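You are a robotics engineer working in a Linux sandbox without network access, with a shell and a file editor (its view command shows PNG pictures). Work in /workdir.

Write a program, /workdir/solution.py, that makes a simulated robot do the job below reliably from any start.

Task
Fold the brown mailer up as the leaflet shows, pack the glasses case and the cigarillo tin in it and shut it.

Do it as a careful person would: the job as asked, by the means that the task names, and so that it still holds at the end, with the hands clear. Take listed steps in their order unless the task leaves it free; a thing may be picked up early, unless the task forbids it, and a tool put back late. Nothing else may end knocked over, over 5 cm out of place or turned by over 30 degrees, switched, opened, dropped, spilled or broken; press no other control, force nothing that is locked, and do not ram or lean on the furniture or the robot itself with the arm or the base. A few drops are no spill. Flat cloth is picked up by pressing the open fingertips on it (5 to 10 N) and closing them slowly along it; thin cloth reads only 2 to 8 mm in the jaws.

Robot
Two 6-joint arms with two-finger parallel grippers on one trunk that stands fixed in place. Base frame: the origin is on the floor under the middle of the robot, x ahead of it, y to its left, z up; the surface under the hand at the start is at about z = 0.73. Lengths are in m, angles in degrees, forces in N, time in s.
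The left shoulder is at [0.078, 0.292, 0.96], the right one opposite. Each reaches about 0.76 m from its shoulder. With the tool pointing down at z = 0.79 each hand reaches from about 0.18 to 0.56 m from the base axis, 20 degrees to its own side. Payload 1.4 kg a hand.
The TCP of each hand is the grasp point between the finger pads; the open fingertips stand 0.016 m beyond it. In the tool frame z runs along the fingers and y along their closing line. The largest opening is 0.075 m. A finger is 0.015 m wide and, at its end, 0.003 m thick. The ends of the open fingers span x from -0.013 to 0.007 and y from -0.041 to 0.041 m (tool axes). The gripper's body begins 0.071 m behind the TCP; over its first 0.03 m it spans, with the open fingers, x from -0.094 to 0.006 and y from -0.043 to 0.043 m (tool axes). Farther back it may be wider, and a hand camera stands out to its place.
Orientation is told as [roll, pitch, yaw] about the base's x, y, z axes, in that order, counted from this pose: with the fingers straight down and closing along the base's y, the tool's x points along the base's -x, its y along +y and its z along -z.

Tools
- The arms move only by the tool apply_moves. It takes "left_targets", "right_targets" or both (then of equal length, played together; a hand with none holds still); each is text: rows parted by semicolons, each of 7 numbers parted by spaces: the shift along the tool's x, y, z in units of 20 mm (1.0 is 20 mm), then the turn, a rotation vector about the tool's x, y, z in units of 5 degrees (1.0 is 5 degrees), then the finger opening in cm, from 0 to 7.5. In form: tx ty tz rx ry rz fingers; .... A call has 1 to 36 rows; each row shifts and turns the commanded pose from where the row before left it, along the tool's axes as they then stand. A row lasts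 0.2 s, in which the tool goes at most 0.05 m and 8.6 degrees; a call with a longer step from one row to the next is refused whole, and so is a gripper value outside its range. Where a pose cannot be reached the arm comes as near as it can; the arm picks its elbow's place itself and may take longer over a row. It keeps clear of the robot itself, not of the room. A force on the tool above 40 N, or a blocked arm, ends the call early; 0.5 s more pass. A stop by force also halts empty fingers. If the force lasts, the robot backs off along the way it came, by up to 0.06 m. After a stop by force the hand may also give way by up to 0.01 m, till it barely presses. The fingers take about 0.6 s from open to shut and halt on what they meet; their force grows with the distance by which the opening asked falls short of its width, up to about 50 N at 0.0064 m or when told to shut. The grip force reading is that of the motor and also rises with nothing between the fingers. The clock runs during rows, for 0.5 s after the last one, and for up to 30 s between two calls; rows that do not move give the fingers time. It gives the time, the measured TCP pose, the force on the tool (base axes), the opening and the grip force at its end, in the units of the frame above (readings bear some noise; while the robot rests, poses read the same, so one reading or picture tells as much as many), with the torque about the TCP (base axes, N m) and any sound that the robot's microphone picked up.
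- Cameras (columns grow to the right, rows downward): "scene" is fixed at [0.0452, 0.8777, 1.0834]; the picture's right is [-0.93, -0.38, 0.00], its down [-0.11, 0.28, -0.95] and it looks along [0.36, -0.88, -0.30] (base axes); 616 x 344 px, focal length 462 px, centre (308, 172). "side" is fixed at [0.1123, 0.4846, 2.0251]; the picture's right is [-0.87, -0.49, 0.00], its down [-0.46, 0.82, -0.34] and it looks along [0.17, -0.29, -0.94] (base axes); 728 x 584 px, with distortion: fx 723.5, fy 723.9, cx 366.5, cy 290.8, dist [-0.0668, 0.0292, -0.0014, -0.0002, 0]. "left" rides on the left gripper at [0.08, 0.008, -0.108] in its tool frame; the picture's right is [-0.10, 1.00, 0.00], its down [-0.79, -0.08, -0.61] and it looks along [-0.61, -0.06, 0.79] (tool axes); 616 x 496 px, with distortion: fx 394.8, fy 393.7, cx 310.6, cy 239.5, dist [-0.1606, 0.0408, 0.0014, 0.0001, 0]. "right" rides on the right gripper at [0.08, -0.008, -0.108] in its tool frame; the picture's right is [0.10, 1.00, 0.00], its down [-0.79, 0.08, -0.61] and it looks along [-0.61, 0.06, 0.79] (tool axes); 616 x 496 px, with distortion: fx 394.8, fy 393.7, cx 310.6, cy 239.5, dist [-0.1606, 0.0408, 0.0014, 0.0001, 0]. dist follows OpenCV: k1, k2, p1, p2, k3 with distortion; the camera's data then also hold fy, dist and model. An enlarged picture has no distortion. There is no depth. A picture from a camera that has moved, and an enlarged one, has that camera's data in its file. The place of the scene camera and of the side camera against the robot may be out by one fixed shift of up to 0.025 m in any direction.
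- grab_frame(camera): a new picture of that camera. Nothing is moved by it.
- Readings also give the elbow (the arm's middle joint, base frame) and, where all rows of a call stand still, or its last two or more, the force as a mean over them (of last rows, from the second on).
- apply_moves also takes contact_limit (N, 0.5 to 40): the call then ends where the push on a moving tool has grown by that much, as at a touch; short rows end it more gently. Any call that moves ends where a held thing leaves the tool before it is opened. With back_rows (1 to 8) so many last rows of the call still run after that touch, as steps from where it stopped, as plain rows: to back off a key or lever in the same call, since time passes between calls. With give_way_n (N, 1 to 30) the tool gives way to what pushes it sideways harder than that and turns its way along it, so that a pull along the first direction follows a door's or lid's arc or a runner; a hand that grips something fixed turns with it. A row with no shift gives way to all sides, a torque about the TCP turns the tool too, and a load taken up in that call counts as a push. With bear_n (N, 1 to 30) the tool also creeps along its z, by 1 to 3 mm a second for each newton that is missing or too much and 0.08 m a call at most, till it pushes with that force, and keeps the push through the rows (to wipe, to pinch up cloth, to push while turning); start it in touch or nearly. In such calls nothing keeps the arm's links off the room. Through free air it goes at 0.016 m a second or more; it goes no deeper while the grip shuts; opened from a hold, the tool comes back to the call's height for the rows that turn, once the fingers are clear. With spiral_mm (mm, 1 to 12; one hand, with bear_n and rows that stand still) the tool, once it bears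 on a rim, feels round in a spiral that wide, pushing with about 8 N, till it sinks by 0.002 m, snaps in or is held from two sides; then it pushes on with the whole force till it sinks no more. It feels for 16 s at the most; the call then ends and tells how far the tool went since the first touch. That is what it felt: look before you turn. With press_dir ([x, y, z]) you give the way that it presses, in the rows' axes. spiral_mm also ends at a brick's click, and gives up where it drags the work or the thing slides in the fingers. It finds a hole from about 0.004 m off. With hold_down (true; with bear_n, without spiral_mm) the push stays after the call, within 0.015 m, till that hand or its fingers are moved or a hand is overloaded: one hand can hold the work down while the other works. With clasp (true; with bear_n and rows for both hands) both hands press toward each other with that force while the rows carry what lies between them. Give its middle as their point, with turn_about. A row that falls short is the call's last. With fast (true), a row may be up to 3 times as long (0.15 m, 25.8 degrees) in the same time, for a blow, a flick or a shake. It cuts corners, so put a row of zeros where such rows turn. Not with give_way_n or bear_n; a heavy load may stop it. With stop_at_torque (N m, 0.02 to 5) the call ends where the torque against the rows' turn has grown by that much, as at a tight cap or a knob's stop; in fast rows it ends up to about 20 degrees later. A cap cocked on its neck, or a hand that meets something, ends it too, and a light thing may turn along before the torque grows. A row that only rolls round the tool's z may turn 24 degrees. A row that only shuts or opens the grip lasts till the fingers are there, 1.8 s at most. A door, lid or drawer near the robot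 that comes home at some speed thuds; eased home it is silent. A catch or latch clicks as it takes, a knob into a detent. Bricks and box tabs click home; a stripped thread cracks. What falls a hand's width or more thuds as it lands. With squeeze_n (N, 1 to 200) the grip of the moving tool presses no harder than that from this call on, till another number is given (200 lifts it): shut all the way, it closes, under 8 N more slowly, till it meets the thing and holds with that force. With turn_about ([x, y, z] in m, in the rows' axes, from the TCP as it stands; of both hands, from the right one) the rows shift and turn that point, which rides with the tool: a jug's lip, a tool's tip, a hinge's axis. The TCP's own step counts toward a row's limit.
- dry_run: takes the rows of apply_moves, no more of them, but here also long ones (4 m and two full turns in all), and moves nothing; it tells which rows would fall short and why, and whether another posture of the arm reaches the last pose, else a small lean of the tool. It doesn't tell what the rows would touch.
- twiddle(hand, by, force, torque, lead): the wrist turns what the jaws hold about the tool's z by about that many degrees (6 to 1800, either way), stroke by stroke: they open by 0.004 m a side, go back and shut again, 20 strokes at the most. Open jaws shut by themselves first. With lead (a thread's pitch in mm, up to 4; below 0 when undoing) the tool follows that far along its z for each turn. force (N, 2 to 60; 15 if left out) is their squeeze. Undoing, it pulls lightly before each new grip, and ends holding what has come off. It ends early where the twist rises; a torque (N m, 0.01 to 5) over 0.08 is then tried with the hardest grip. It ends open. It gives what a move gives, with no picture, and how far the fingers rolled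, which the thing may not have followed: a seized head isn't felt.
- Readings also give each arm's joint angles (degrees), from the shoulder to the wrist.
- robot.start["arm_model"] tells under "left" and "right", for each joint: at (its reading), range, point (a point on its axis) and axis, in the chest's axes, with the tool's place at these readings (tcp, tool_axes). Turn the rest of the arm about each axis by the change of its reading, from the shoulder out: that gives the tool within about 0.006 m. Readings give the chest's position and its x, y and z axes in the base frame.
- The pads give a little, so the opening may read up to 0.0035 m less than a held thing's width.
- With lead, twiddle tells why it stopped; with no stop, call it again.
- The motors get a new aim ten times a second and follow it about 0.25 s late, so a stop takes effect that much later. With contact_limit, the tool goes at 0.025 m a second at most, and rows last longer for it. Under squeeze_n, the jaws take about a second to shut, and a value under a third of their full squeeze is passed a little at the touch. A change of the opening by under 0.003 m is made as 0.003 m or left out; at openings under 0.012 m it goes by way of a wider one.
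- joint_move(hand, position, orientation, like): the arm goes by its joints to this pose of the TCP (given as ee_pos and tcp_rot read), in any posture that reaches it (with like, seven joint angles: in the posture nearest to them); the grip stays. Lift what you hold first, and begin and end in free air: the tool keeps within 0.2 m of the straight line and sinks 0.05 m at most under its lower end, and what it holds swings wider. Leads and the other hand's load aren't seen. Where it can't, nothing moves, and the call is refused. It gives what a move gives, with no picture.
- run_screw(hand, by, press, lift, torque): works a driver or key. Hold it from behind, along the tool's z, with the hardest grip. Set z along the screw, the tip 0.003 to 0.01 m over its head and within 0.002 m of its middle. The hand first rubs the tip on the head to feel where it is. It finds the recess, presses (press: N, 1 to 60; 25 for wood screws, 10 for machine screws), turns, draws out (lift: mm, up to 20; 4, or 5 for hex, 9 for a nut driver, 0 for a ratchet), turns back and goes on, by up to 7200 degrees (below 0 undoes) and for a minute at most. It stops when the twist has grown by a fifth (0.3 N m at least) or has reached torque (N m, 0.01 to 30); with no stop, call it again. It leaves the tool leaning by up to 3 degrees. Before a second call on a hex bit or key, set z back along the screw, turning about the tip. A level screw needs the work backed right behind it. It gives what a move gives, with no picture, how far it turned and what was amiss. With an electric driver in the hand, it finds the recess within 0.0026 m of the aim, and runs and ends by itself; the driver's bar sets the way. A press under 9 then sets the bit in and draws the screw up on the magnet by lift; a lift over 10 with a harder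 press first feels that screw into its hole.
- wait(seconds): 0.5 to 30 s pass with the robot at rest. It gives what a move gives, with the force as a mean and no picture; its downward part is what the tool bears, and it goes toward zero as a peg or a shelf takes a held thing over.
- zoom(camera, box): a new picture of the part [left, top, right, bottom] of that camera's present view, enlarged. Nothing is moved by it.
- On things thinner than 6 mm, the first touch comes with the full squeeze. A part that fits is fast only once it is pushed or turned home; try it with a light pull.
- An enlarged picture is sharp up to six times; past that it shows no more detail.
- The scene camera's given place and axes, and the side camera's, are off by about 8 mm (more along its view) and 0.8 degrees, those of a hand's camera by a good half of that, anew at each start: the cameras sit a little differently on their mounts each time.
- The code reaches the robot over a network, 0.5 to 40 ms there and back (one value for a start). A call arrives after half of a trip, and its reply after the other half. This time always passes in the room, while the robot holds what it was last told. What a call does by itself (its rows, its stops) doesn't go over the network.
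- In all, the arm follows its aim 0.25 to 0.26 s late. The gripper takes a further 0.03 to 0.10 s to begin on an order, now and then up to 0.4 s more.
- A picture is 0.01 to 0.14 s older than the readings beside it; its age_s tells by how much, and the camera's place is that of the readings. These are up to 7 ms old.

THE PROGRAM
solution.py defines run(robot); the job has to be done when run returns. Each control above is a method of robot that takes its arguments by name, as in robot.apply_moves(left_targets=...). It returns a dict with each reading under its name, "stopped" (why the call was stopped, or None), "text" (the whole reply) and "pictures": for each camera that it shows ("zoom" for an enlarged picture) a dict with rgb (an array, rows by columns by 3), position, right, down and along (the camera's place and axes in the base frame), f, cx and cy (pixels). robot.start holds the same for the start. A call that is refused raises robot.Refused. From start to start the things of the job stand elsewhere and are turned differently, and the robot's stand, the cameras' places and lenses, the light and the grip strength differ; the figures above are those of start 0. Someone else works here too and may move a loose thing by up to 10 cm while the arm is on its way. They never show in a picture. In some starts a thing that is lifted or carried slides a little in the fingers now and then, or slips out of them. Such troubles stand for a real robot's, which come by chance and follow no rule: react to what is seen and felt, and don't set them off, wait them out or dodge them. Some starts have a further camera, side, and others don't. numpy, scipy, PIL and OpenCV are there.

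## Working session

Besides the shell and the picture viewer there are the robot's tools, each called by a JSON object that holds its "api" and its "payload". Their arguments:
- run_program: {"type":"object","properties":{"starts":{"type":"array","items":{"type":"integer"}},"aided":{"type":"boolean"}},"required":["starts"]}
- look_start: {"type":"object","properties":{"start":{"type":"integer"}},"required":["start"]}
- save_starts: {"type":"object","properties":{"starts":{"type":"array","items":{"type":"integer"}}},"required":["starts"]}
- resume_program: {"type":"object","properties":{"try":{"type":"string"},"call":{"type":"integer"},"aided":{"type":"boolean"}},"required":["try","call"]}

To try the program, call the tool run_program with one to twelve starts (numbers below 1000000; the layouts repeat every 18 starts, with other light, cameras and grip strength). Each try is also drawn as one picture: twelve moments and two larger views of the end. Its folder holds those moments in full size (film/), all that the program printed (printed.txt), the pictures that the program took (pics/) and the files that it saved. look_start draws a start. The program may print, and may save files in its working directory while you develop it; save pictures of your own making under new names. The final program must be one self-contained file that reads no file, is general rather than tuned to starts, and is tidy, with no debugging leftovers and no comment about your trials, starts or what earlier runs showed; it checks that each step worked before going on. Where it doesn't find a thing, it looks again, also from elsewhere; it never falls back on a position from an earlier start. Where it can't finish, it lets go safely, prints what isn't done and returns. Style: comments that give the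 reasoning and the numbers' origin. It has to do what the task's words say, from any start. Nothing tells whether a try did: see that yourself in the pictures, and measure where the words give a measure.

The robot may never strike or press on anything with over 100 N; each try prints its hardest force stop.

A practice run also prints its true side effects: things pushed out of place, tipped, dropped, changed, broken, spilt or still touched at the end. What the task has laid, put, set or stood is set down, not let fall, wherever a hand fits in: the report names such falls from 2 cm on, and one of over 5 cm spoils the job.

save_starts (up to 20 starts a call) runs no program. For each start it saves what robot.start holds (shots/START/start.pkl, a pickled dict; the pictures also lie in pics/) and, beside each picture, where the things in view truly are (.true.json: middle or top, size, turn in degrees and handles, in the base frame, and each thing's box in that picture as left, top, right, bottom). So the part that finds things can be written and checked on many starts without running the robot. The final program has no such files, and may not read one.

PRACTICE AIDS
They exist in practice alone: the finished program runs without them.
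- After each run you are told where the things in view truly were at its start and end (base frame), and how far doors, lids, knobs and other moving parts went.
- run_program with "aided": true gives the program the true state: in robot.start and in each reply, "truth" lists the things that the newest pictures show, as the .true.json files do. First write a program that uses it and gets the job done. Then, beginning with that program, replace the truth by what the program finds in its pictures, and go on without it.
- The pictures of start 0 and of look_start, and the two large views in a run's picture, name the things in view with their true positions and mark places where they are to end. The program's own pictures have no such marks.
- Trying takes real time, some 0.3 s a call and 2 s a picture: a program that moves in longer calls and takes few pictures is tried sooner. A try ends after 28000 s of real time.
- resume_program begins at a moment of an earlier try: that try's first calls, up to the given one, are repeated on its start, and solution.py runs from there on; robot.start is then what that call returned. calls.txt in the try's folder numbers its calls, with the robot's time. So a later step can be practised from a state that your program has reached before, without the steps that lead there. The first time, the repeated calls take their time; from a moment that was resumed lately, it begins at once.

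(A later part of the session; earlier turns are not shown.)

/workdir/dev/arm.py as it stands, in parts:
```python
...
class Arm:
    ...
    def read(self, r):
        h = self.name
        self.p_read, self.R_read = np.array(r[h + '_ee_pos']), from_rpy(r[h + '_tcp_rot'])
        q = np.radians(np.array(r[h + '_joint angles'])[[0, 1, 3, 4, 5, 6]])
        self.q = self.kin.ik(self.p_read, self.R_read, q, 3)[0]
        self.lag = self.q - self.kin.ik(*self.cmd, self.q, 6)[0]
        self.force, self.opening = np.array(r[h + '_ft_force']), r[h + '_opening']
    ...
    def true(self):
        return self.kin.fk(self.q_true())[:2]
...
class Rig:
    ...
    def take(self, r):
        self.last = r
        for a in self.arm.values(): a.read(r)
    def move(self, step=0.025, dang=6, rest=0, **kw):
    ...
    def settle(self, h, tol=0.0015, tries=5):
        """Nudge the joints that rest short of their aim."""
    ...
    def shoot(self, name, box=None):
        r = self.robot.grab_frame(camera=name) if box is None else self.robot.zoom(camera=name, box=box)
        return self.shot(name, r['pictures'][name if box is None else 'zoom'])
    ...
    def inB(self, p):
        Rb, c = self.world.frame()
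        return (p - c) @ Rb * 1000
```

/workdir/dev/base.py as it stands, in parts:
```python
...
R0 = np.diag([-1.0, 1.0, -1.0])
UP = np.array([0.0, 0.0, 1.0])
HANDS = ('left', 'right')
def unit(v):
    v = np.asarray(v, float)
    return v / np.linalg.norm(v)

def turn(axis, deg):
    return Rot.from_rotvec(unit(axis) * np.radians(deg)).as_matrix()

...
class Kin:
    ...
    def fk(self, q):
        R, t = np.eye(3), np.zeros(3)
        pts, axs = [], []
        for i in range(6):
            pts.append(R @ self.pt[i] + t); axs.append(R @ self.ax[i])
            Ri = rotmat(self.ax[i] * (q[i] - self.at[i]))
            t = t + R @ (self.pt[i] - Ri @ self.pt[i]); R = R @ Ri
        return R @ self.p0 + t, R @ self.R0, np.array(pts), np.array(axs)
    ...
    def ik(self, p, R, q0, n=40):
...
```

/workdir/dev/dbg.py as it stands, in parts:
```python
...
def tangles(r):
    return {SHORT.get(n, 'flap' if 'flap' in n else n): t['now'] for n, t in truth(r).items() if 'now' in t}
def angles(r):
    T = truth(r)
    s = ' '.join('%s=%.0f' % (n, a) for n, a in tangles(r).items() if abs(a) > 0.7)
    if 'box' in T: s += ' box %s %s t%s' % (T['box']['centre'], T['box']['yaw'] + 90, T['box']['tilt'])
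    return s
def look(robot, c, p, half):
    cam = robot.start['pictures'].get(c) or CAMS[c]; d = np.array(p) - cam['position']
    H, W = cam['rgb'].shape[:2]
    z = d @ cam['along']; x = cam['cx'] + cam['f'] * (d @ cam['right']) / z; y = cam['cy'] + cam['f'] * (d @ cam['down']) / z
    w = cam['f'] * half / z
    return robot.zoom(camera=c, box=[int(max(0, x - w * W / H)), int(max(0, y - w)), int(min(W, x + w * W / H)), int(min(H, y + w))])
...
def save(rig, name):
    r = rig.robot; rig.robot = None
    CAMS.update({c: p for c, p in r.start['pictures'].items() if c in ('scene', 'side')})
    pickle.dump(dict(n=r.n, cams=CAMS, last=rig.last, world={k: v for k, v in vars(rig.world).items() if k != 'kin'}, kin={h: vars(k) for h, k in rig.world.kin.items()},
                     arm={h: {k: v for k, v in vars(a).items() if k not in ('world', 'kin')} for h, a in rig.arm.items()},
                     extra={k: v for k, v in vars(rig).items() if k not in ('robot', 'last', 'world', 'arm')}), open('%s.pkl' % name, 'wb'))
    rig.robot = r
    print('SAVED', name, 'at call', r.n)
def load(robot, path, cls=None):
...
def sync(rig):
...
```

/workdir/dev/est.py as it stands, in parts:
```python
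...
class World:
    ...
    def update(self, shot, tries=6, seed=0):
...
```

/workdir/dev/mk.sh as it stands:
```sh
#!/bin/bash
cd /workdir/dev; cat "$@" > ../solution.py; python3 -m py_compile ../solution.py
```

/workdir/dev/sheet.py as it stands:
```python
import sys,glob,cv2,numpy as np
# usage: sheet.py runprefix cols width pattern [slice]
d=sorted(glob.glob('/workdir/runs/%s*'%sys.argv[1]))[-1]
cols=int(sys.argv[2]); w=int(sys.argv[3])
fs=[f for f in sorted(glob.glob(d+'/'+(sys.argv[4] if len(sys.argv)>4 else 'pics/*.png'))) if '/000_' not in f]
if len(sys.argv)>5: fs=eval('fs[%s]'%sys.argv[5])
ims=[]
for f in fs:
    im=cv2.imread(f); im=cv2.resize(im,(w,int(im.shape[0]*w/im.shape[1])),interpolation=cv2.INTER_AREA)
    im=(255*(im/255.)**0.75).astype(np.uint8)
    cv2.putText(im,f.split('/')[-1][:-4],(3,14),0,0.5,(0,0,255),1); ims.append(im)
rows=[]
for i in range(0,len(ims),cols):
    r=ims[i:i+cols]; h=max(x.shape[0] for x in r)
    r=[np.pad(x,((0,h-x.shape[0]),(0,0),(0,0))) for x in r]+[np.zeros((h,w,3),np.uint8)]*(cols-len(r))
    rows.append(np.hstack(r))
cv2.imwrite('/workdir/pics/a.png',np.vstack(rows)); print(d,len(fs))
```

```bash
cd /workdir && cat > dev/fitclear.py <<'E'
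import pickle,re,sys,glob
exec(open('/workdir/dev/base.py').read())
from scipy.optimize import least_squares
np.set_printoptions(precision=0,suppress=True,linewidth=200)
def frames(kin,q,h,g):
    p,R,pts,ax=kin.fk(q)
    def fr(x,y): 
        x=unit(x); z=unit(np.cross(x,y)); return np.stack([x,np.cross(z,x),z],1)
    out=[(R,p),(R,p+R[:,1]*g/200),(R@np.diag([1,-1,1]),p-R[:,1]*g/200),(R@np.diag([1,1 if h=='left' else -1,1]),p),
         (fr(ax[4],np.cross(ax[5],ax[4])),pts[4]),(fr(ax[4],ax[3]),pts[3]),(fr(pts[3]-pts[2],ax[2]),pts[3])]
    return np.array([o[0] for o in out]),np.array([o[1] for o in out])
rows=[]
for f in glob.glob('/workdir/runs/*/clear.pkl'):
  d=pickle.load(open(f,'rb')); s=d['start']
  kin={h:Kin(s['arm_model'][h],np.array(s['chest position'])) for h in HANDS}
  for x in d['data']:
    fix=x['fix']; mov='left' if fix=='right' else 'right'
    m=re.match(mov+r' hand would fall short: row [\d, ]+\(row (\d+): the arm would meet the other arm; short by ([\d.]+) m and ([\d.]+)',x['text'])
    if m and int(m[1])>4 and '\n' not in x['text'].strip():
        k=int(m[1])-3-float(m[2])/0.01
        if k<0 or float(m[2])>0.02: continue
        i=int(k); q=x['qs'][i]+(k-i)*(x['qs'][min(i+1,33)]-x['qs'][i]); hit=1
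    elif 'every' in x['text']: q=x['qs'][-1]; hit=0
    else: continue
    rows.append((frames(kin[fix],x['qa'],fix,x['g'][0]),frames(kin[mov],q,mov,x['g'][1]),hit))
print(len(rows))
RA=np.array([r[0][0] for r in rows]);pA=np.array([r[0][1] for r in rows])*1000;RB=np.array([r[1][0] for r in rows]);pB=np.array([r[1][1] for r in rows])*1000;hit=np.array([r[2] for r in rows])
caps=[('wrist',[0],[-44,0,-85,-44,0,-130,29]),('railA',[0],[-4,-36,-72,-4,36,-72,10]),('railB',[0],[-84,-36,-72,-84,36,-72,10]),
('sideL',[0],[-4,36,-75,-84,36,-75,10]),('sideR',[0],[-4,-36,-75,-84,-36,-75,10]),
('fs',[1,2],[2,2,12,0,8,-55,4]),('fl',[1,2],[-5,2,12,-85,8,-55,4]),('ft',[1,2],[0,12,-55,-85,12,-55,6]),
('cam',[3],[80,8,-108,88,8,-120,16]),('stalk',[3],[80,4,-115,-20,0,-115,6]),
('l5',[4],[0,0,-40,0,0,0,29]),('l5b',[4],[-40,0,-30,-40,0,10,29]),('l4',[5],[30,0,-70,70,0,-70,29]),('l4b',[5],[0,-20,0,0,20,0,29]),('l4c',[5],[50,0,0,50,0,-70,15]),
('fore',[6],[-40,0,0,-200,0,30,25])]
def segd(a0,a1,b0,b1):
    u,v,w=a1-a0,b1-b0,a0-b0
    A,B,C,D,E=(u*u).sum(-1)+1e-9,(u*v).sum(-1),(v*v).sum(-1)+1e-9,(u*w).sum(-1),(v*w).sum(-1)
    s=np.clip((B*E-C*D)/(A*C-B*B+1e-9),0,1); t=np.clip((B*s+E)/C,0,1); s=np.clip((B*t-D)/A,0,1)
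    return np.linalg.norm(w+s[...,None]*u-t[...,None]*v,axis=-1)
idx=[(i,f) for i,c in enumerate(caps) for f in c[1]]; I=np.array([a for a,b in idx]); F=np.array([b for a,b in idx])
x0=np.r_[np.array([c[2] for c in caps],float).ravel(),25]
def dist(x):
    c=x[:-1].reshape(-1,7)[I]
    W=lambda R,p,k:np.einsum('nkij,kj->nki',R[:,F],c[:,k:k+3])+p[:,F]
    D=segd(W(RA,pA,0)[:,:,None],W(RA,pA,3)[:,:,None],W(RB,pB,0)[:,None],W(RB,pB,3)[:,None])-c[:,6][:,None]-c[:,6]
    return D.reshape(len(D),-1)
def res(x):
    r=dist(x).min(1)-x[-1]
    return np.r_[np.where(hit,r,np.minimum(r,0))/2,(x-x0)/10]
print('frames check',(pA[0,4]-pA[0,5])@RA[0,5],(pA[0,0]-pA[0,4])@RA[0,4], np.percentile(dist(x0).min(1)[hit>0],[5,25,50,75,95]))
o=least_squares(res,x0,loss='soft_l1',max_nfev=25); x=o.x
D=dist(x); r=D.min(1)-x[-1]; print('margin',x[-1],np.percentile(r[hit>0],[1,5,25,50,75,95,99]))
a=D.argmin(1)[hit>0]; n=len(I); cnt=np.bincount(np.r_[I[a//n],I[a%n]],minlength=len(caps))
for c,v,k in zip(caps,x[:-1].reshape(-1,7),cnt): print(c[0],v,k)
E
time python3 dev/fitclear.py
```

```text
299
frames check [ 40.   0. -74.] [ -56.   41. -166.] [-24. -11.  -1.   7.  20.]
margin -4.674796086220266 [-10.  -5.  -1.  -0.   1.   6.   9.]
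wrist [ -44.   -0. -128.  -62.    3. -134.   15.] 6
railA [ -2. -68. -72.  10.  73. -71.   2.] 27
railB [-88. -69. -67. -99.  25. -76.   3.] 34
sideL [ -8.  33. -81. -98.  54. -79.   4.] 36
sideR [ -4. -40. -78. -91. -35. -86.   5.] 17
fs [ 15.  33.  59.   9.  10. -56.   3.] 20
fl [ -3.   1.   8. -84.  14. -55.   3.] 18
ft [  1.  18. -53. -95.  24. -46.   3.] 47
cam [  82.    0. -109.   90.    0. -130.   10.] 25
stalk [  83.   -9. -119.  -18.    0. -121.    4.] 25
l5 [ 10.   9. -15.   1.  -0.  -3.  26.] 17
l5b [-38.  -3. -23. -35.  -2.  11.  30.] 106
l4 [ 38.  -4. -46.  79.  -1. -82.  29.] 65
l4b [11. -9. -5. -7.  7. -7. 43.] 27
l4c [ 48.  -4.   3.  81. -15. -69.  21.] 40
fore [ -39.   -3.    4. -201.   -1.   26.   32.] 6
real	0m35.188s
user	0m28.927s
sys	0m7.502s
```

```bash
cd /workdir && sed -i "s/x\['g'\]\[0\]/7.5/; s/x\['g'\]\[1\]/7.5/; s/ravel(),25\]/ravel(),5]/; s/('l5',\[4\],\[0,0,-40,0,0,0,29\])/('l5',[4],[0,0,-10,0,0,0,15])/; s/('l4',\[5\],\[30,0,-70,70,0,-70,29\])/('l4',[5],[45,0,-74,65,0,-74,32])/; s/\[0,12,-55,-85,12,-55,6\]/[0,16,-55,-85,16,-55,6]/" dev/fitclear.py && time python3 dev/fitclear.py
```

```text
299
frames check [ 40.   0. -74.] [ -56.   41. -166.] [-24. -11.  -3.   5.  14.]
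margin -6.268939880557856 [-8. -5. -1. -0.  1.  4.  9.]
wrist [ -45.  -13.  -96.  -43.   -1. -130.    6.] 4
railA [ -3. -36. -73.  -3.  36. -73.   5.] 7
railB [-95. -31. -77. -94.  39. -81.   5.] 18
sideL [ -1.  37. -79. -84.  34. -78.   4.] 12
sideR [ -4. -60. -74. -90. -37. -99.   4.] 23
fs [  4.  13.  25.   6.  25. -56.   4.] 19
fl [  1.   9.  19. -99.   4. -55.   4.] 50
ft [ 14.  23. -69. -92.  26. -54.   5.] 63
cam [  86.    4. -103.   89.    0. -128.   10.] 24
stalk [  80.   -2. -128.  -30.   -9. -119.    4.] 23
l5 [ -0.   0. -10.  -0.  -0.   0.  15.] 0
l5b [-36.  -1. -13. -34.  -0.   7.  34.] 127
l4 [ 45.   5. -77.  78.  -3. -89.  26.] 63
l4b [ 11.  -2.  -9. -12.   3.  16.  48.] 42
l4c [ 58.   8.   3.  73.  -5. -65.  29.] 37
fore [ -39.   -8.   17. -200.   -5.   33.   26.] 4
real	0m33.437s
user	0m28.022s
sys	0m7.199s
```

```bash
cd /workdir && for r in 002 003 004 005; do echo $r $(ls runs/$r*/pics/*.png | xargs -n1 basename | tr '\n' ' '); done; python3 dev/sheet.py 002 3 520 'pics/*zoom.png' '9:'
```

```text
002 000_left.png 000_right.png 000_scene.png 000_side.png 001_zoom.png 002_zoom.png 003_zoom.png 004_zoom.png 005_zoom.png 006_zoom.png 007_zoom.png 008_zoom.png 009_zoom.png 010_zoom.png 011_zoom.png
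003 000_left.png 000_right.png 000_scene.png 000_side.png 016_zoom.png 018_zoom.png 021_zoom.png 023_zoom.png 025_zoom.png 028_zoom.png 030_zoom.png 032_zoom.png 033_left.png
004 000_left.png 000_right.png 000_scene.png 000_side.png 016_right.png 023_right.png 030_right.png 031_zoom.png
005 000_left.png 000_right.png 000_scene.png 000_side.png 001_zoom.png 002_zoom.png 003_zoom.png 004_zoom.png 005_zoom.png 006_zoom.png 007_zoom.png 008_zoom.png 009_zoom.png
/workdir/runs/002_start7 2
```

View /workdir/pics/a.png

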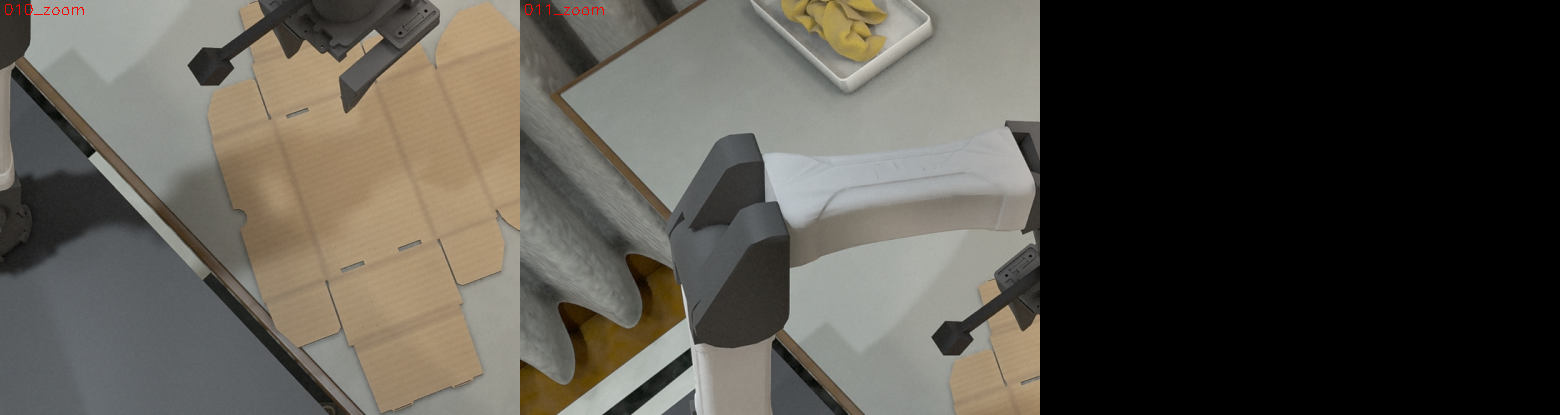

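```bash
cd /workdir && python3 dev/sheet.py 003 3 600 'pics/*zoom.png'
```

```text
/workdir/runs/003_start3 8
```

View /workdir/pics/a.png

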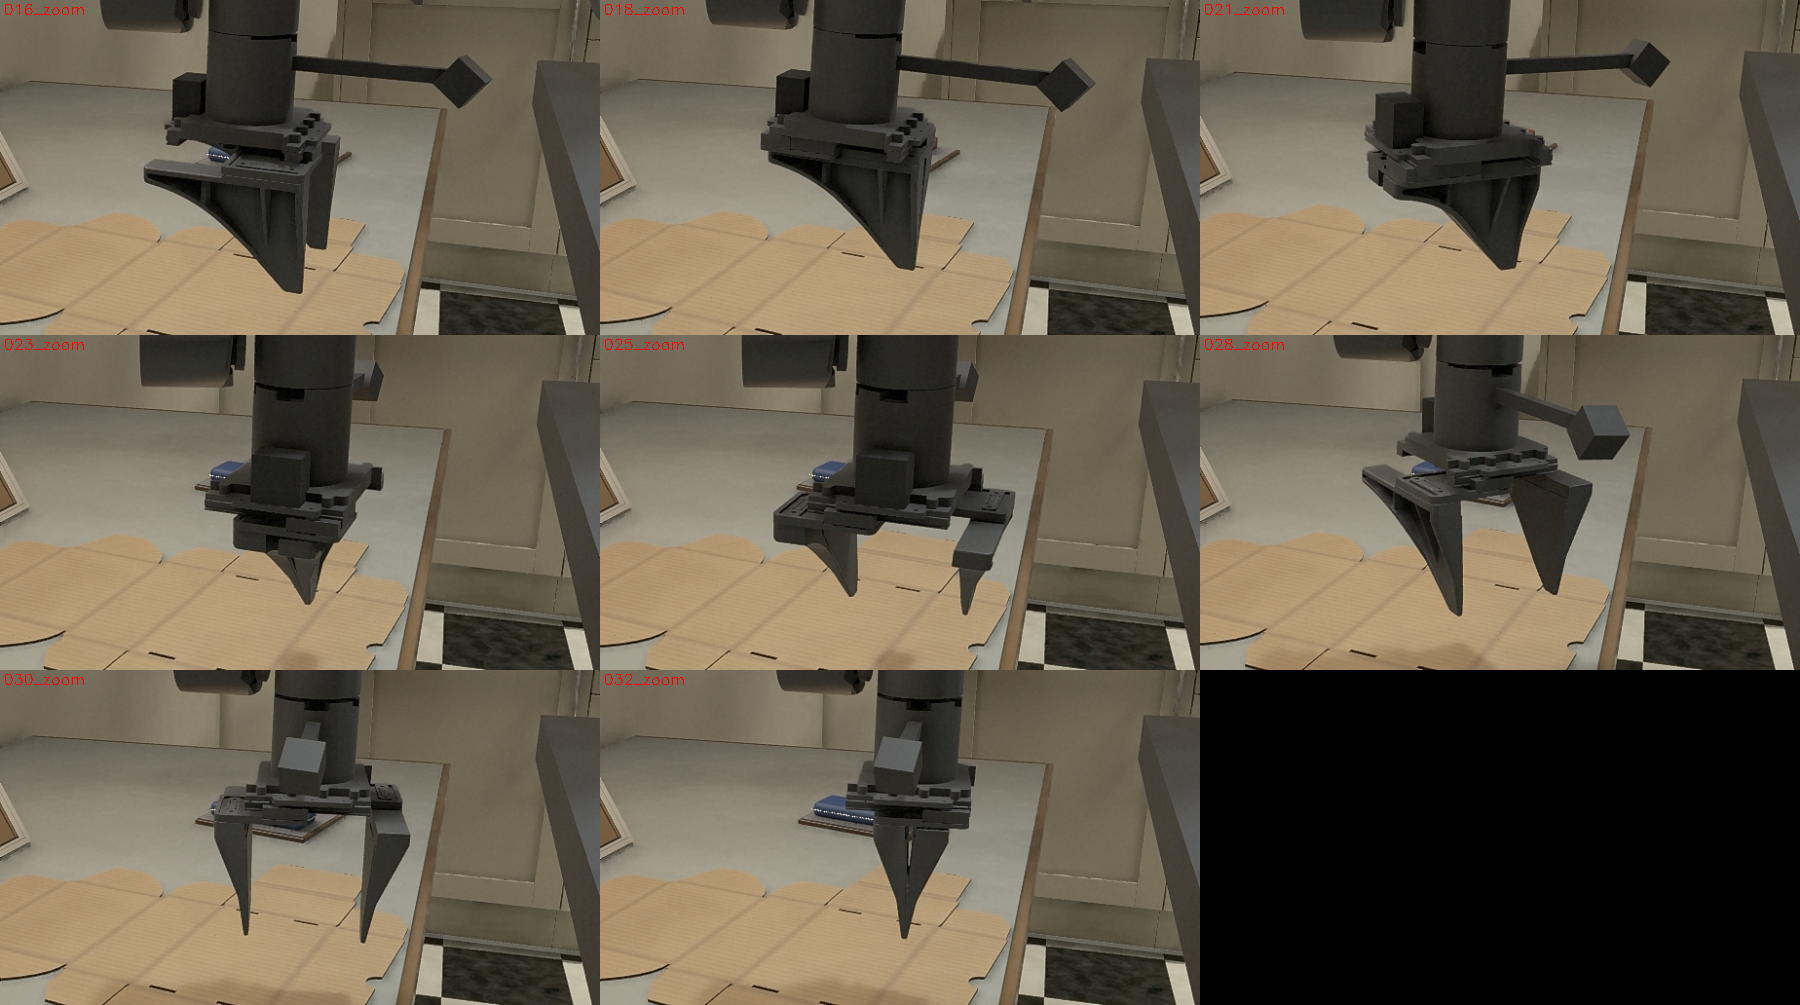

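```bash
cd /workdir/dev
cat > e12.py <<'E'
def run(robot):
    rig = load(robot, '/workdir/runs/013_start8/flat.pkl'); W = rig.world
    Rb = sync(rig)
    a = rig.arm['right']; l = rig.arm['left']
    Rl = Rb @ turn([1, 0, 0], -25) @ turn(UP, -90) @ R0
    Pl = lambda u, v, z: rig.B(u, v, z) - Rl @ [0.005, 0, 0.016]
    rig.move(left=[(Pl(40, 60, 40), Rl, 0), (Pl(40, 60, 3),), (None, None, None, [0, 0, -18])], step=0.01)
    def show(tag=''):
        p, R = a.true(); print(tag, 'tip', rig.inB(p + R @ tip), 'F', a.force @ Rb, angles(rig.last))
    Rr = Rb @ turn([0, 1, 0], -5) @ turn(UP, 90) @ R0
    tip = a.touch = np.array([0, 0.0375, 0.016])
    P = lambda u, v, z: rig.B(u, v, z) - Rr @ tip
    V = -50
    rig.move(right=[(P(-134, V, 80), Rr, 7.5, [0, 0, 0]), (P(-132, V, 10),)])
    rig.settle('right')
    f = W.update(rig.shoot('right'), 2)
    rig.move(right=[(None,)]); rig.settle('right'); show('rdy')
    save(rig, 'edge')
    N = 10; L = 68
    rig.move(right=[(P(-132, V, 0), None, None, [0, 0, -1.5]), (P(-127, V, 0), None, None, Rb @ [N, 0, -2])], step=0.003); show('push')
    def arc(th, N, L=68, f=1.5):
        t = np.radians(th)
        return (P(-59 - L * np.cos(t), V, 1 + L * np.sin(t)), None, None, Rb @ (N * np.array([np.cos(t), 0, -np.sin(t)]) + f * np.array([np.sin(t), 0, np.cos(t)])))
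    rig.move(right=[arc(th, N) for th in range(0, 31, 10)], step=0.004); show(30)
    rig.robot.zoom(camera='right', box=[300, 100, 500, 260])
    rig.move(right=[arc(th, 6) for th in range(40, 61, 10)], step=0.004); show(60)
    save(rig, 'up')
    if tangles(rig.last).get('front', 0) < 10: return
    rig.move(right=[(P(-145, V, 50), None, None, [0, 0, 0])], step=0.005); show('rel')
    tip = a.touch = np.array([0, 0, 0.016])
    Rr = Rb @ turn([0, 1, 0], -15) @ turn(UP, 90) @ R0
    rig.move(right=[(P(-150, V, 50), Rr, 0), (P(-140, V, 10),)], step=0.01); show('rdy')
    for top, dwell in ((90, 0), (90, 20), (120, 0), (150, 0), (175, 0)):
        rig.move(right=[arc(th, 0, 48) for th in range(15, top + 1, 5)], step=0.005, rest=3); show(top)
        if dwell: rig.take(rig.robot.wait(seconds=dwell)); show('dwell')
        rig.move(right=[arc(th, 0, 48, 0) for th in range(top, 14, -5)], step=0.005); show('rel')
    look(rig.robot, 'scene', rig.B(0, 0, 40), 0.13)
    save(rig, 'front')
E
./mk.sh base.py vis.py est.py arm.py dbg.py e12.py
```

```text
(no output)
```

{"api": "resume_program", "payload": {"try": "013_start8", "call": 24, "aided": true}}

```text
start 8: the program ran to its end; ended at 77 s after 18 calls; force stops 0; side effects: parcel is still touched; picture: runs/015_start8/film.png
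truly, at the start (base frame, m): brown mailer middle [0.428, 0.015, 0.731], turned -116.0 degrees; glasses case middle [0.537, -0.331, 0.748], turned 76.0 degrees; brown mailer inside top [0.431, 0.013, 0.733], turned -116.0 degrees; cigarillo tin middle [0.452, -0.31, 0.747], turned 76.0 degrees; brown mailer right inner wall middle [0.337, -0.171, 0.731], turned to 0.0 degrees (shut 90.0, open 0.0); brown mailer right wall top middle [0.353, -0.138, 0.731], turned to 0.0 degrees (shut 90.0, open 0.0); grey parts board middle [0.496, -0.321, 0.734], turned 76.0 degrees; brown mailer right outer wall middle [0.369, -0.104, 0.731], turned to -0.0 degrees (shut 90.0, open 0.0); brown mailer right back ear middle [0.457, -0.135, 0.731], turned to 0.0 degrees (shut 90.0, open 0.0); brown mailer left front ear middle [0.399, 0.164, 0.731], turned to -0.0 degrees (shut 90.0, open 0.0); brown mailer left inner wall middle [0.518, 0.2, 0.731], turned to 0.0 degrees (shut 90.0, open 0.0); brown mailer right front ear middle [0.292, -0.054, 0.731], turned to -0.0 degrees (shut 90.0, open 0.0); brown mailer left wall top middle [0.502, 0.167, 0.731], turned to 0.0 degrees (shut 90.0, open 0.0); brown mailer right lid wing middle [0.544, -0.167, 0.731], turned to 0.0 degrees (shut 90.0, open 0.0); brown mailer left outer wall middle [0.486, 0.134, 0.731], turned to -0.0 degrees (shut 90.0, open 0.0); yellow napkin middle [0.587, 0.742, 0.753], its own corners [[0.574, 0.752, 0.737], [0.623, 0.677, 0.735], [0.592, 0.706, 0.776], [0.6, 0.794, 0.735]], 15% lying open
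truly, at the end (base frame, m): brown mailer middle [0.414, 0.023, 0.731], turned -115.0 degrees; glasses case middle [0.537, -0.331, 0.748], turned 76.0 degrees; brown mailer inside top [0.418, 0.022, 0.733], turned -115.0 degrees; cigarillo tin middle [0.452, -0.31, 0.747], turned 76.0 degrees; brown mailer left outer wall middle [0.47, 0.143, 0.731], turned to 0.0 degrees (shut 90.0, open 0.0); brown mailer left back ear middle [0.549, 0.094, 0.732], turned to 0.0 degrees (shut 90.0, open 0.0); brown mailer back wall middle [0.499, -0.016, 0.731], turned to 0.0 degrees (shut 90.0, open 0.0); brown mailer left wall top middle [0.486, 0.177, 0.732], turned to 0.0 degrees (shut 90.0, open 0.0); brown mailer left front ear middle [0.383, 0.172, 0.732], turned to 0.0 degrees (shut 90.0, open 0.0); brown mailer front wall middle [0.33, 0.063, 0.732], turned to 0.0 degrees (shut 90.0, open 0.0); brown mailer left inner wall middle [0.502, 0.211, 0.732], turned to 0.0 degrees (shut 90.0, open 0.0); brown mailer left lid wing middle [0.629, 0.047, 0.732], turned to 0.0 degrees (shut 90.0, open 0.0); brown mailer lid middle [0.581, -0.055, 0.731], turned to -0.0 degrees (shut 90.0, open 0.0); brown mailer right outer wall middle [0.358, -0.097, 0.731], turned to -0.0 degrees (shut 90.0, open 0.0); brown mailer right wall top middle [0.342, -0.13, 0.732], turned to 0.0 degrees (shut 90.0, open 0.0); brown mailer right inner wall middle [0.327, -0.164, 0.732], turned to 0.0 degrees (shut 90.0, open 0.0)
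truly, parts that move: brown mailer right inner wall turns from 90 (shut) to 0 (open) degrees: 0 at the start, 0 to 0 on the way, 0 at the end; brown mailer right wall top turns from 90 (shut) to 0 (open) degrees: 0 at the start, 0 to 0 on the way, 0 at the end; brown mailer right outer wall turns from 90 (shut) to 0 (open) degrees: -0 at the start, -0 to -0 on the way, -0 at the end; brown mailer right back ear turns from 90 (shut) to 0 (open) degrees: 0 at the start, 0 to 0 on the way, 0 at the end; brown mailer left front ear turns from 90 (shut) to 0 (open) degrees: -0 at the start, -0 to -0 on the way, 0 at the end; brown mailer left inner wall turns from 90 (shut) to 0 (open) degrees: 0 at the start, 0 to 0 on the way, 0 at the end; brown mailer right front ear turns from 90 (shut) to 0 (open) degrees: -0 at the start, -0 to -0 on the way, 0 at the end; brown mailer left wall top turns from 90 (shut) to 0 (open) degrees: 0 at the start, 0 to 0 on the way, 0 at the end
SHORT ['right hand out of reach, approached as far as the arm can: row 14 (row 14: the arm would meet the other arm; short by 0.008 m and 2.0 degrees)']
SHORT ['right hand out of reach, approached as far as the arm can: row 1 (row 1: the arm would meet the other arm; short by 0.017 m and 3.0 degrees)']
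rdy tip [-107.6 -104.4  113.5] F [-0.9 -2.6 -0.4]  box [0.414, 0.023, 0.731] -25.0 t0
SAVED edge at call 38
push tip [ -35.1 -129.3  103.8] F [-1.5 -2.2  0.6]  box [0.414, 0.023, 0.731] -25.0 t0
30 tip [ -23.5 -128.9  136.7] F [-0.2 -0.2 -0.4]  box [0.414, 0.023, 0.731] -25.0 t0
60 tip [ -30.7 -126.6  160.6] F [-0.9 -0.2 -0.7]  box [0.414, 0.023, 0.731] -25.0 t0
SAVED up at call 42
```

```bash
cd /workdir && python3 dev/sheet.py 015 3 560 'film/*.png' '[-7,-5,-1][0]::3'; tail -22 runs/015_start8/calls.txt | cut -c1-200
```

```text
/workdir/runs/015_start8 3
21 45.1 s apply_moves
22 46.6 s apply_moves
23 49.7 s apply_moves
24 51.3 s apply_moves
25 58.5 s apply_moves
26 61.9 s apply_moves
27 62.6 s apply_moves
28 63.4 s apply_moves
29 64.1 s apply_moves
30 64.8 s apply_moves
31 65.5 s apply_moves
32 65.5 s grab_frame
33 66.3 s apply_moves
34 67.0 s apply_moves
35 67.8 s apply_moves
36 68.5 s apply_moves
37 69.2 s apply_moves
38 69.9 s apply_moves
39 72.4 s apply_moves
40 75.2 s apply_moves
41 75.2 s zoom
42 77.5 s apply_moves
```

View /workdir/pics/a.png

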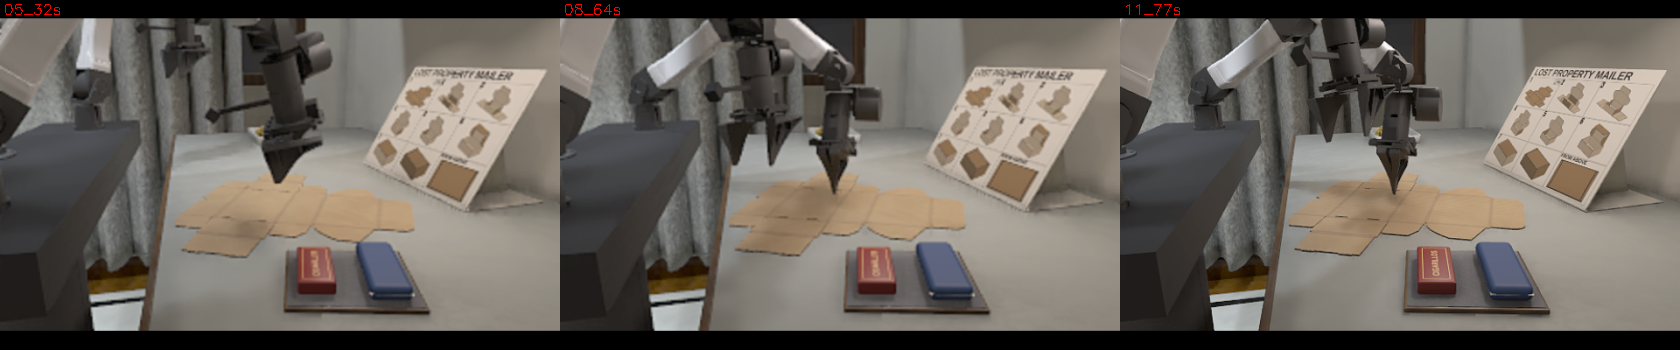

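```bash
cd /workdir && cat > /tmp/t.py <<'E'
import types
for f in 'base vis est arm dbg'.split(): exec(open('/workdir/dev/%s.py'%f).read())
np.set_printoptions(precision=3)
rig=load(types.SimpleNamespace(start={},Refused=None),'/workdir/runs/015_start8/edge.pkl')
print(rig.last['text'][:1500])
for h,a in rig.arm.items():
    print(h,np.degrees(a.q),np.degrees(a.kin.ik(*a.cmd,a.q)[0]),np.degrees(a.q_aim)); print(a.kin.fk(a.q)[2], a.kin.fk(a.q)[0])
E
python3 /tmp/t.py
```

```text
time_s: 69.9
left_ee_pos: [0.4715, 0.0687, 0.7474]
left_tcp_rot: [-2.6, -26.3, -114.7]
left_ft_force: [-0.2, 0.6, 23.7]
left_mean force: [-0.97, 0.21, 23.75]
left_torque: [-0.01, -0.07, 0.01]
left_opening: 0.0
left_grasp_force: 41.9
left_joint angles: [25.2, 60.5, 0.0, 66.6, 55.5, 63.7, -90.8]
left_elbow: [0.2861, 0.194, 1.0901]
right_ee_pos: [0.3015, -0.0356, 0.8524]
right_tcp_rot: [-3.4, -0.1, 59.5]
right_ft_force: [-1.9, -2.0, -0.4]
right_mean force: [-1.59, -1.89, 0.07]
right_torque: [0.0, 0.04, 0.02]
right_opening: 0.0751
right_grasp_force: 0.1
right_joint angles: [50.3, 32.7, 0.0, 91.9, 54.8, 93.4, -9.2]
right_elbow: [0.1639, -0.1752, 1.1818]
right joints allow a turn about the tool's z of: [130.0, 0.0]
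chest position: [-0.0003, -0.0001, 0.9599]
chest axes: [[1.0, 0.0, 0.0004], [0.0, 1.0, 0.0], [-0.0004, 0.0, 1.0]]
left [ 25.176  60.565  66.541  55.561  63.712 -90.752] [ 24.954  68.123  70.69   54.095  67.428 -91.256] [ 26.047  59.298  68.273  51.991  65.01  -88.956]
[[0.06  0.3   0.919]
 [0.078 0.291 0.96 ]
 [0.286 0.194 1.09 ]
 [0.496 0.095 0.99 ]
 [0.528 0.08  0.914]
 [0.485 0.083 0.884]] [0.471 0.069 0.747]
right [50.274 32.724 91.833 54.801 93.338 -9.237] [ 56.324  52.795  82.405  42.997  95.619 -14.686] [55.386 50.78  83.48  44.914 94.929 -9.542]
[[ 0.06  -0.3    0.919]
 [ 0.073 -0.285  0.96 ]
 [ 0.164 -0.175  1.182]
 [ 0.315  0.006  1.092]
 [ 0.34   0.037  1.019]
 [ 0.317  0.006  0.983]] [ 0.302 -0.036  0.852]
```

```bash
cd /workdir/dev && cat > e13.py <<'E'
def run(robot):
    rig = load(robot, '/workdir/runs/012_start11/ear.pkl'); W = rig.world
    Rb = sync(rig)
    a = rig.arm['right']; l = rig.arm['left']
    tip = a.touch
    def show(tag=''):
        p, R = a.true(); print(tag, 'tip', rig.inB(p + R @ tip), 'F', a.force @ Rb, angles(rig.last).split('box')[0])
    Rr = Rb @ turn([1, 0, 0], 10) @ R0
    P = lambda u, v, z: rig.B(u, v, z) - Rr @ tip
    def arc(th, L, N=0):
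        t = np.radians(th)
        return (P(84, -95 - L * np.cos(t), 1 + L * np.sin(t)), Rr, None, Rb @ (N * np.array([0, np.cos(t), -np.sin(t)])))
    rig.move(right=[(P(84, -140, 80), Rr), (P(84, -75, 80),), (P(84, -75, 40),)], step=0.01); show('rdy')
    for low in (60, 35, 8):
        rig.move(right=[arc(th, 42) for th in range(110, low - 1, -5)], step=0.005, rest=3); show(low)
        rig.move(right=[arc(th, 42) for th in range(low, 111, 5)], step=0.005); show('rel')
    rig.move(right=[arc(th, 42) for th in range(110, -1, -5)], step=0.005, rest=3); show(0)
    rig.take(rig.robot.wait(seconds=20))
    rig.move(right=[arc(th, 42) for th in range(low, 111, 5)], step=0.005); show('rel after dwell')
    rig.move(right=[(P(84, -75, 80),), (P(84, -165, 80),), (P(84, -165, 12),)], step=0.01); show('rdy')
    for top, dwell in ((120, 0), (120, 25), (170, 0), (170, 25), (190, 0)):
        rig.move(right=[arc(th, 40) for th in range(15, top + 1, 5)], step=0.005, rest=3)
        if dwell: rig.take(rig.robot.wait(seconds=dwell))
        show((top, dwell))
        rig.move(right=[arc(th, 40) for th in range(top, 14, -5)], step=0.005); show('rel')
E
./mk.sh base.py vis.py est.py arm.py dbg.py e13.py
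```

```text
(no output)
```

{"api": "resume_program", "payload": {"try": "012_start11", "call": 50, "aided": true}}

```text
start 11: the program ran to its end; ended at 345 s after 24 calls; force stops 0; side effects: parcel is still touched; parcel left side is still touched; picture: runs/016_start11/film.png
truly, at the start (base frame, m): brown mailer middle [0.306, 0.027, 0.731], turned -104.0 degrees; glasses case middle [0.404, -0.417, 0.748], turned -29.0 degrees; brown mailer inside top [0.31, 0.026, 0.733], turned -104.0 degrees; cigarillo tin middle [0.446, -0.34, 0.747], turned -29.0 degrees; grey parts board middle [0.424, -0.38, 0.734], turned -29.0 degrees; brown mailer front wall middle [0.216, 0.049, 0.731], turned to 0.0 degrees (shut 90.0, open 0.0); brown mailer back wall middle [0.397, 0.005, 0.731], turned to -0.0 degrees (shut 90.0, open 0.0); brown mailer right inner wall middle [0.258, -0.174, 0.731], turned to 0.0 degrees (shut 90.0, open 0.0); brown mailer left outer wall middle [0.338, 0.156, 0.731], turned to -0.0 degrees (shut 90.0, open 0.0); brown mailer left front ear middle [0.246, 0.166, 0.731], turned to -0.0 degrees (shut 90.0, open 0.0); brown mailer right outer wall middle [0.275, -0.102, 0.731], turned to -0.0 degrees (shut 90.0, open 0.0); brown mailer right front ear middle [0.189, -0.069, 0.731], turned to -0.0 degrees (shut 90.0, open 0.0); brown mailer right back ear middle [0.367, -0.113, 0.731], turned to 0.0 degrees (shut 90.0, open 0.0); brown mailer right wall top middle [0.266, -0.138, 0.731], turned to 0.0 degrees (shut 90.0, open 0.0); brown mailer left wall top middle [0.347, 0.192, 0.731], turned to 0.0 degrees (shut 90.0, open 0.0); brown mailer left back ear middle [0.424, 0.123, 0.731], turned to 0.0 degrees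 (shut 90.0, open 0.0)
truly, at the end (base frame, m): brown mailer middle [0.307, 0.027, 0.732], turned -104.0 degrees; glasses case middle [0.404, -0.417, 0.748], turned -29.0 degrees; brown mailer inside top [0.31, 0.026, 0.733], turned -104.0 degrees; cigarillo tin middle [0.446, -0.34, 0.747], turned -29.0 degrees; brown mailer left outer wall middle [0.338, 0.156, 0.731], turned to -0.0 degrees (shut 90.0, open 0.0); brown mailer right back ear middle [0.375, -0.081, 0.757], turned to 103.8 degrees (shut 90.0, open 0.0); brown mailer left back ear middle [0.424, 0.123, 0.732], turned to 0.0 degrees (shut 90.0, open 0.0); brown mailer left wall top middle [0.346, 0.192, 0.731], turned to 0.1 degrees (shut 90.0, open 0.0); brown mailer right outer wall middle [0.275, -0.102, 0.732], turned to -0.0 degrees (shut 90.0, open 0.0); brown mailer right wall top middle [0.267, -0.138, 0.732], turned to -0.0 degrees (shut 90.0, open 0.0); brown mailer left inner wall middle [0.355, 0.228, 0.732], turned to -0.0 degrees (shut 90.0, open 0.0); brown mailer right lid wing middle [0.46, -0.126, 0.732], turned to 0.0 degrees (shut 90.0, open 0.0); brown mailer right inner wall middle [0.258, -0.174, 0.732], turned to 0.0 degrees (shut 90.0, open 0.0); brown mailer back wall middle [0.397, 0.005, 0.731], turned to 0.0 degrees (shut 90.0, open 0.0); brown mailer left front ear middle [0.246, 0.166, 0.732], turned to 0.0 degrees (shut 90.0, open 0.0); brown mailer left lid wing middle [0.512, 0.093, 0.732], turned to 0.0 degrees (shut 90.0, open 0.0)
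truly, parts that move: brown mailer front wall turns from 90 (shut) to 0 (open) degrees: 0 at the start, 0 to 0 on the way, 0 at the end; brown mailer back wall turns from 90 (shut) to 0 (open) degrees: -0 at the start, -0 to -0 on the way, 0 at the end; brown mailer right inner wall turns from 90 (shut) to 0 (open) degrees: 0 at the start, 0 to 0 on the way, 0 at the end; brown mailer left outer wall turns from 90 (shut) to 0 (open) degrees: -0 at the start, -0 to -0 on the way, -0 at the end; brown mailer left front ear turns from 90 (shut) to 0 (open) degrees: -0 at the start, -0 to -0 on the way, 0 at the end; brown mailer right outer wall turns from 90 (shut) to 0 (open) degrees: -0 at the start, -0 to -0 on the way, -0 at the end; brown mailer right front ear turns from 90 (shut) to 0 (open) degrees: -0 at the start, -0 to -0 on the way, -0 at the end; brown mailer right back ear turns from 90 (shut) to 0 (open) degrees: 0 at the start, 0 to 172 on the way, 103.8 at the end
rdy tip [ 82.  -77.1  38.8] F [0.7 0.6 1.6] bearR=84 
60 tip [  81.7 -115.9   35.8] F [ 1.5  2.3 -0.8] bearR=52 
rel tip [ 84.2 -81.7  41.2] F [-1.5 -2.   1. ] bearR=66 
35 tip [  82.4 -128.9   25.1] F [-0.5 -0.1  1.7] bearR=30 
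rel tip [ 83.2 -82.3  41.7] F [-2.  -2.2  0.8] bearR=58 
8 tip [  81.3 -135.    10.9] F [-0.3  0.2  1.6] bearR=10 
rel tip [ 83.6 -82.7  42.9] F [-2.  -2.1 -0.2] bearR=37 
0 tip [  80.8 -137.5    3.8] F [0.5 0.1 0.5]  
rel after dwell tip [ 83.  -83.2  42.7] F [-1.  -2.2  1.1] bearR=22 
rdy tip [  80.2 -166.7   13.7] F [-0.8  0.3  1.3] bearR=22 
(120, 0) tip [ 84.5 -81.4  36.6] F [-1.3 -3.3  0.9] bearR=113 
rel tip [  80.8 -136.1   14.1] F [-0.1 -1.2  1. ] bearR=44 
(120, 25) tip [ 81.8 -78.1  35.8] F [-1.1 -1.8 -0.1] bearR=117 
rel tip [  83.4 -133.2   12.3] F [-0.2  0.5  1.2] bearR=54 
(170, 0) tip [ 81.2 -58.    9.6] F [-1.8 -2.9  1.3] bearR=170 
rel tip [  82.6 -133.    11.7] F [-0.   0.5  1.5] bearR=91 
(170, 25) tip [ 83.4 -55.4   8.6] F [-0.7 -2.7  3.5] bearR=172 
rel tip [  82.1 -133.1   11.8] F [-0.1  0.2  0.9] bearR=104 
(190, 0) tip [ 82.2 -55.6   9.1] F [ 0.6 -2.6 11.7] bearR=172 
rel tip [  82.6 -133.    11.1] F [0.5 1.  0.7] bearR=104
```

```bash
cd /workdir/dev
cat > e14.py <<'E'
def run(robot):
    rig = load(robot, '/workdir/runs/012_start11/ear.pkl'); W = rig.world
    Rb = sync(rig)
    a = rig.arm['right']; l = rig.arm['left']
    tip = a.touch
    def show(tag=''):
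        print(tag, angles(rig.last).split('box')[0], end=' | ')
    Rr = a.aim[1]
    P = lambda u, v, z: rig.B(u, v, z) - Rr @ tip
    def arc(th, L, N=0):
        t = np.radians(th)
        return (P(86, -95 - L * np.cos(t), 1 + L * np.sin(t)), Rr, None, Rb @ (N * np.array([0, np.cos(t), -np.sin(t)])))
    for dwell in (2, 4, 8, 16, 30, 60, 120):
        rig.move(right=[arc(th, 40) for th in range(60, 163, 6)], step=0.005, rest=3); show(dwell)
        for _ in range(max(1, dwell // 30)): rig.take(rig.robot.wait(seconds=min(30, dwell)))
        show('held')
        rig.move(right=[arc(th, 40) for th in range(162, 59, -6)], step=0.005); show('rel'); print()
    rig.take(rig.robot.wait(seconds=30)); show('free 30 s')
E
./mk.sh base.py vis.py est.py arm.py dbg.py e14.py
```

```text
(no output)
```

{"api": "resume_program", "payload": {"try": "012_start11", "call": 50, "aided": true}}

```text
start 11: the program ran to its end; ended at 501 s after 26 calls; force stops 0; side effects: parcel is still touched; parcel left side is still touched; picture: runs/017_start11/film.png
truly, at the start (base frame, m): brown mailer middle [0.306, 0.027, 0.731], turned -104.0 degrees; glasses case middle [0.404, -0.417, 0.748], turned -29.0 degrees; brown mailer inside top [0.31, 0.026, 0.733], turned -104.0 degrees; cigarillo tin middle [0.446, -0.34, 0.747], turned -29.0 degrees; grey parts board middle [0.424, -0.38, 0.734], turned -29.0 degrees; brown mailer front wall middle [0.216, 0.049, 0.731], turned to 0.0 degrees (shut 90.0, open 0.0); brown mailer back wall middle [0.397, 0.005, 0.731], turned to -0.0 degrees (shut 90.0, open 0.0); brown mailer right inner wall middle [0.258, -0.174, 0.731], turned to 0.0 degrees (shut 90.0, open 0.0); brown mailer left outer wall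 middle [0.338, 0.156, 0.731], turned to -0.0 degrees (shut 90.0, open 0.0); brown mailer left front ear middle [0.246, 0.166, 0.731], turned to -0.0 degrees (shut 90.0, open 0.0); brown mailer right outer wall middle [0.275, -0.102, 0.731], turned to -0.0 degrees (shut 90.0, open 0.0); brown mailer right front ear middle [0.189, -0.069, 0.731], turned to -0.0 degrees (shut 90.0, open 0.0); brown mailer right back ear middle [0.367, -0.113, 0.731], turned to 0.0 degrees (shut 90.0, open 0.0); brown mailer right wall top middle [0.266, -0.138, 0.731], turned to 0.0 degrees (shut 90.0, open 0.0); brown mailer left wall top middle [0.347, 0.192, 0.731], turned to 0.0 degrees (shut 90.0, open 0.0); brown mailer left back ear middle [0.424, 0.123, 0.731], turned to 0.0 degrees (shut 90.0, open 0.0)
truly, at the end (base frame, m): brown mailer middle [0.307, 0.027, 0.732], turned -104.0 degrees; glasses case middle [0.404, -0.417, 0.748], turned -29.0 degrees; brown mailer inside top [0.31, 0.026, 0.733], turned -104.0 degrees; cigarillo tin middle [0.446, -0.34, 0.747], turned -29.0 degrees; brown mailer right back ear middle [0.375, -0.082, 0.758], turned to 99.8 degrees (shut 90.0, open 0.0); brown mailer left outer wall middle [0.338, 0.156, 0.731], turned to -0.0 degrees (shut 90.0, open 0.0); brown mailer left back ear middle [0.424, 0.124, 0.731], turned to 0.0 degrees (shut 90.0, open 0.0); brown mailer left wall top middle [0.346, 0.192, 0.731], turned to 0.1 degrees (shut 90.0, open 0.0); brown mailer right outer wall middle [0.276, -0.102, 0.732], turned to -0.0 degrees (shut 90.0, open 0.0); brown mailer right wall top middle [0.267, -0.138, 0.732], turned to -0.0 degrees (shut 90.0, open 0.0); brown mailer left inner wall middle [0.355, 0.228, 0.732], turned to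 -0.0 degrees (shut 90.0, open 0.0); brown mailer right lid wing middle [0.46, -0.125, 0.732], turned to -0.0 degrees (shut 90.0, open 0.0); brown mailer back wall middle [0.397, 0.005, 0.731], turned to 0.0 degrees (shut 90.0, open 0.0); brown mailer left front ear middle [0.246, 0.166, 0.732], turned to 0.0 degrees (shut 90.0, open 0.0); brown mailer right inner wall middle [0.258, -0.174, 0.732], turned to 0.0 degrees (shut 90.0, open 0.0); brown mailer left lid wing middle [0.512, 0.093, 0.731], turned to 0.0 degrees (shut 90.0, open 0.0)
truly, parts that move: brown mailer front wall turns from 90 (shut) to 0 (open) degrees: 0 at the start, 0 to 0 on the way, 0 at the end; brown mailer back wall turns from 90 (shut) to 0 (open) degrees: -0 at the start, -0 to -0 on the way, 0 at the end; brown mailer right inner wall turns from 90 (shut) to 0 (open) degrees: 0 at the start, 0 to 0 on the way, 0 at the end; brown mailer left outer wall turns from 90 (shut) to 0 (open) degrees: -0 at the start, -0 to -0 on the way, -0 at the end; brown mailer left front ear turns from 90 (shut) to 0 (open) degrees: -0 at the start, -0 to -0 on the way, 0 at the end; brown mailer right outer wall turns from 90 (shut) to 0 (open) degrees: -0 at the start, -0 to -0 on the way, -0 at the end; brown mailer right front ear turns from 90 (shut) to 0 (open) degrees: -0 at the start, -0 to -0 on the way, -0 at the end; brown mailer right back ear turns from 90 (shut) to 0 (open) degrees: 0 at the start, 0 to 165.8 on the way, 99.8 at the end
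2 bearR=160  | held bearR=160  | rel bearR=94  | 
4 bearR=161  | held bearR=161  | rel bearR=96  | 
8 bearR=161  | held bearR=161  | rel bearR=97  | 
16 bearR=160  | held bearR=161  | rel bearR=97  | 
30 bearR=160  | held bearR=162  | rel bearR=97  | 
60 bearR=160  | held bearR=164  | rel bearR=98  | 
120 bearR=160  | held bearR=166  | rel bearR=100  | 
free 30 s bearR=100  |
```

```bash
cd /workdir
for b in egl osmesa; do MUJOCO_GL=$b timeout 60 python3 -c "
import mujoco,time
m=mujoco.MjModel.from_xml_string('<mujoco><worldbody><light pos=\"0 0 2\"/><geom type=\"box\" size=\".1 .1 .1\"/></worldbody></mujoco>')
d=mujoco.MjData(m); mujoco.mj_forward(m,d); r=mujoco.Renderer(m,400,600); t=time.time(); r.update_scene(d); print('$b',r.render().mean(),time.time()-t)" 2>&1 | tail -1; done; env | grep -i -E 'mujoco|gl' | head
```

```text
AttributeError: 'NoneType' object has no attribute 'eglQueryString'
AttributeError: 'NoneType' object has no attribute 'glGetError'
```

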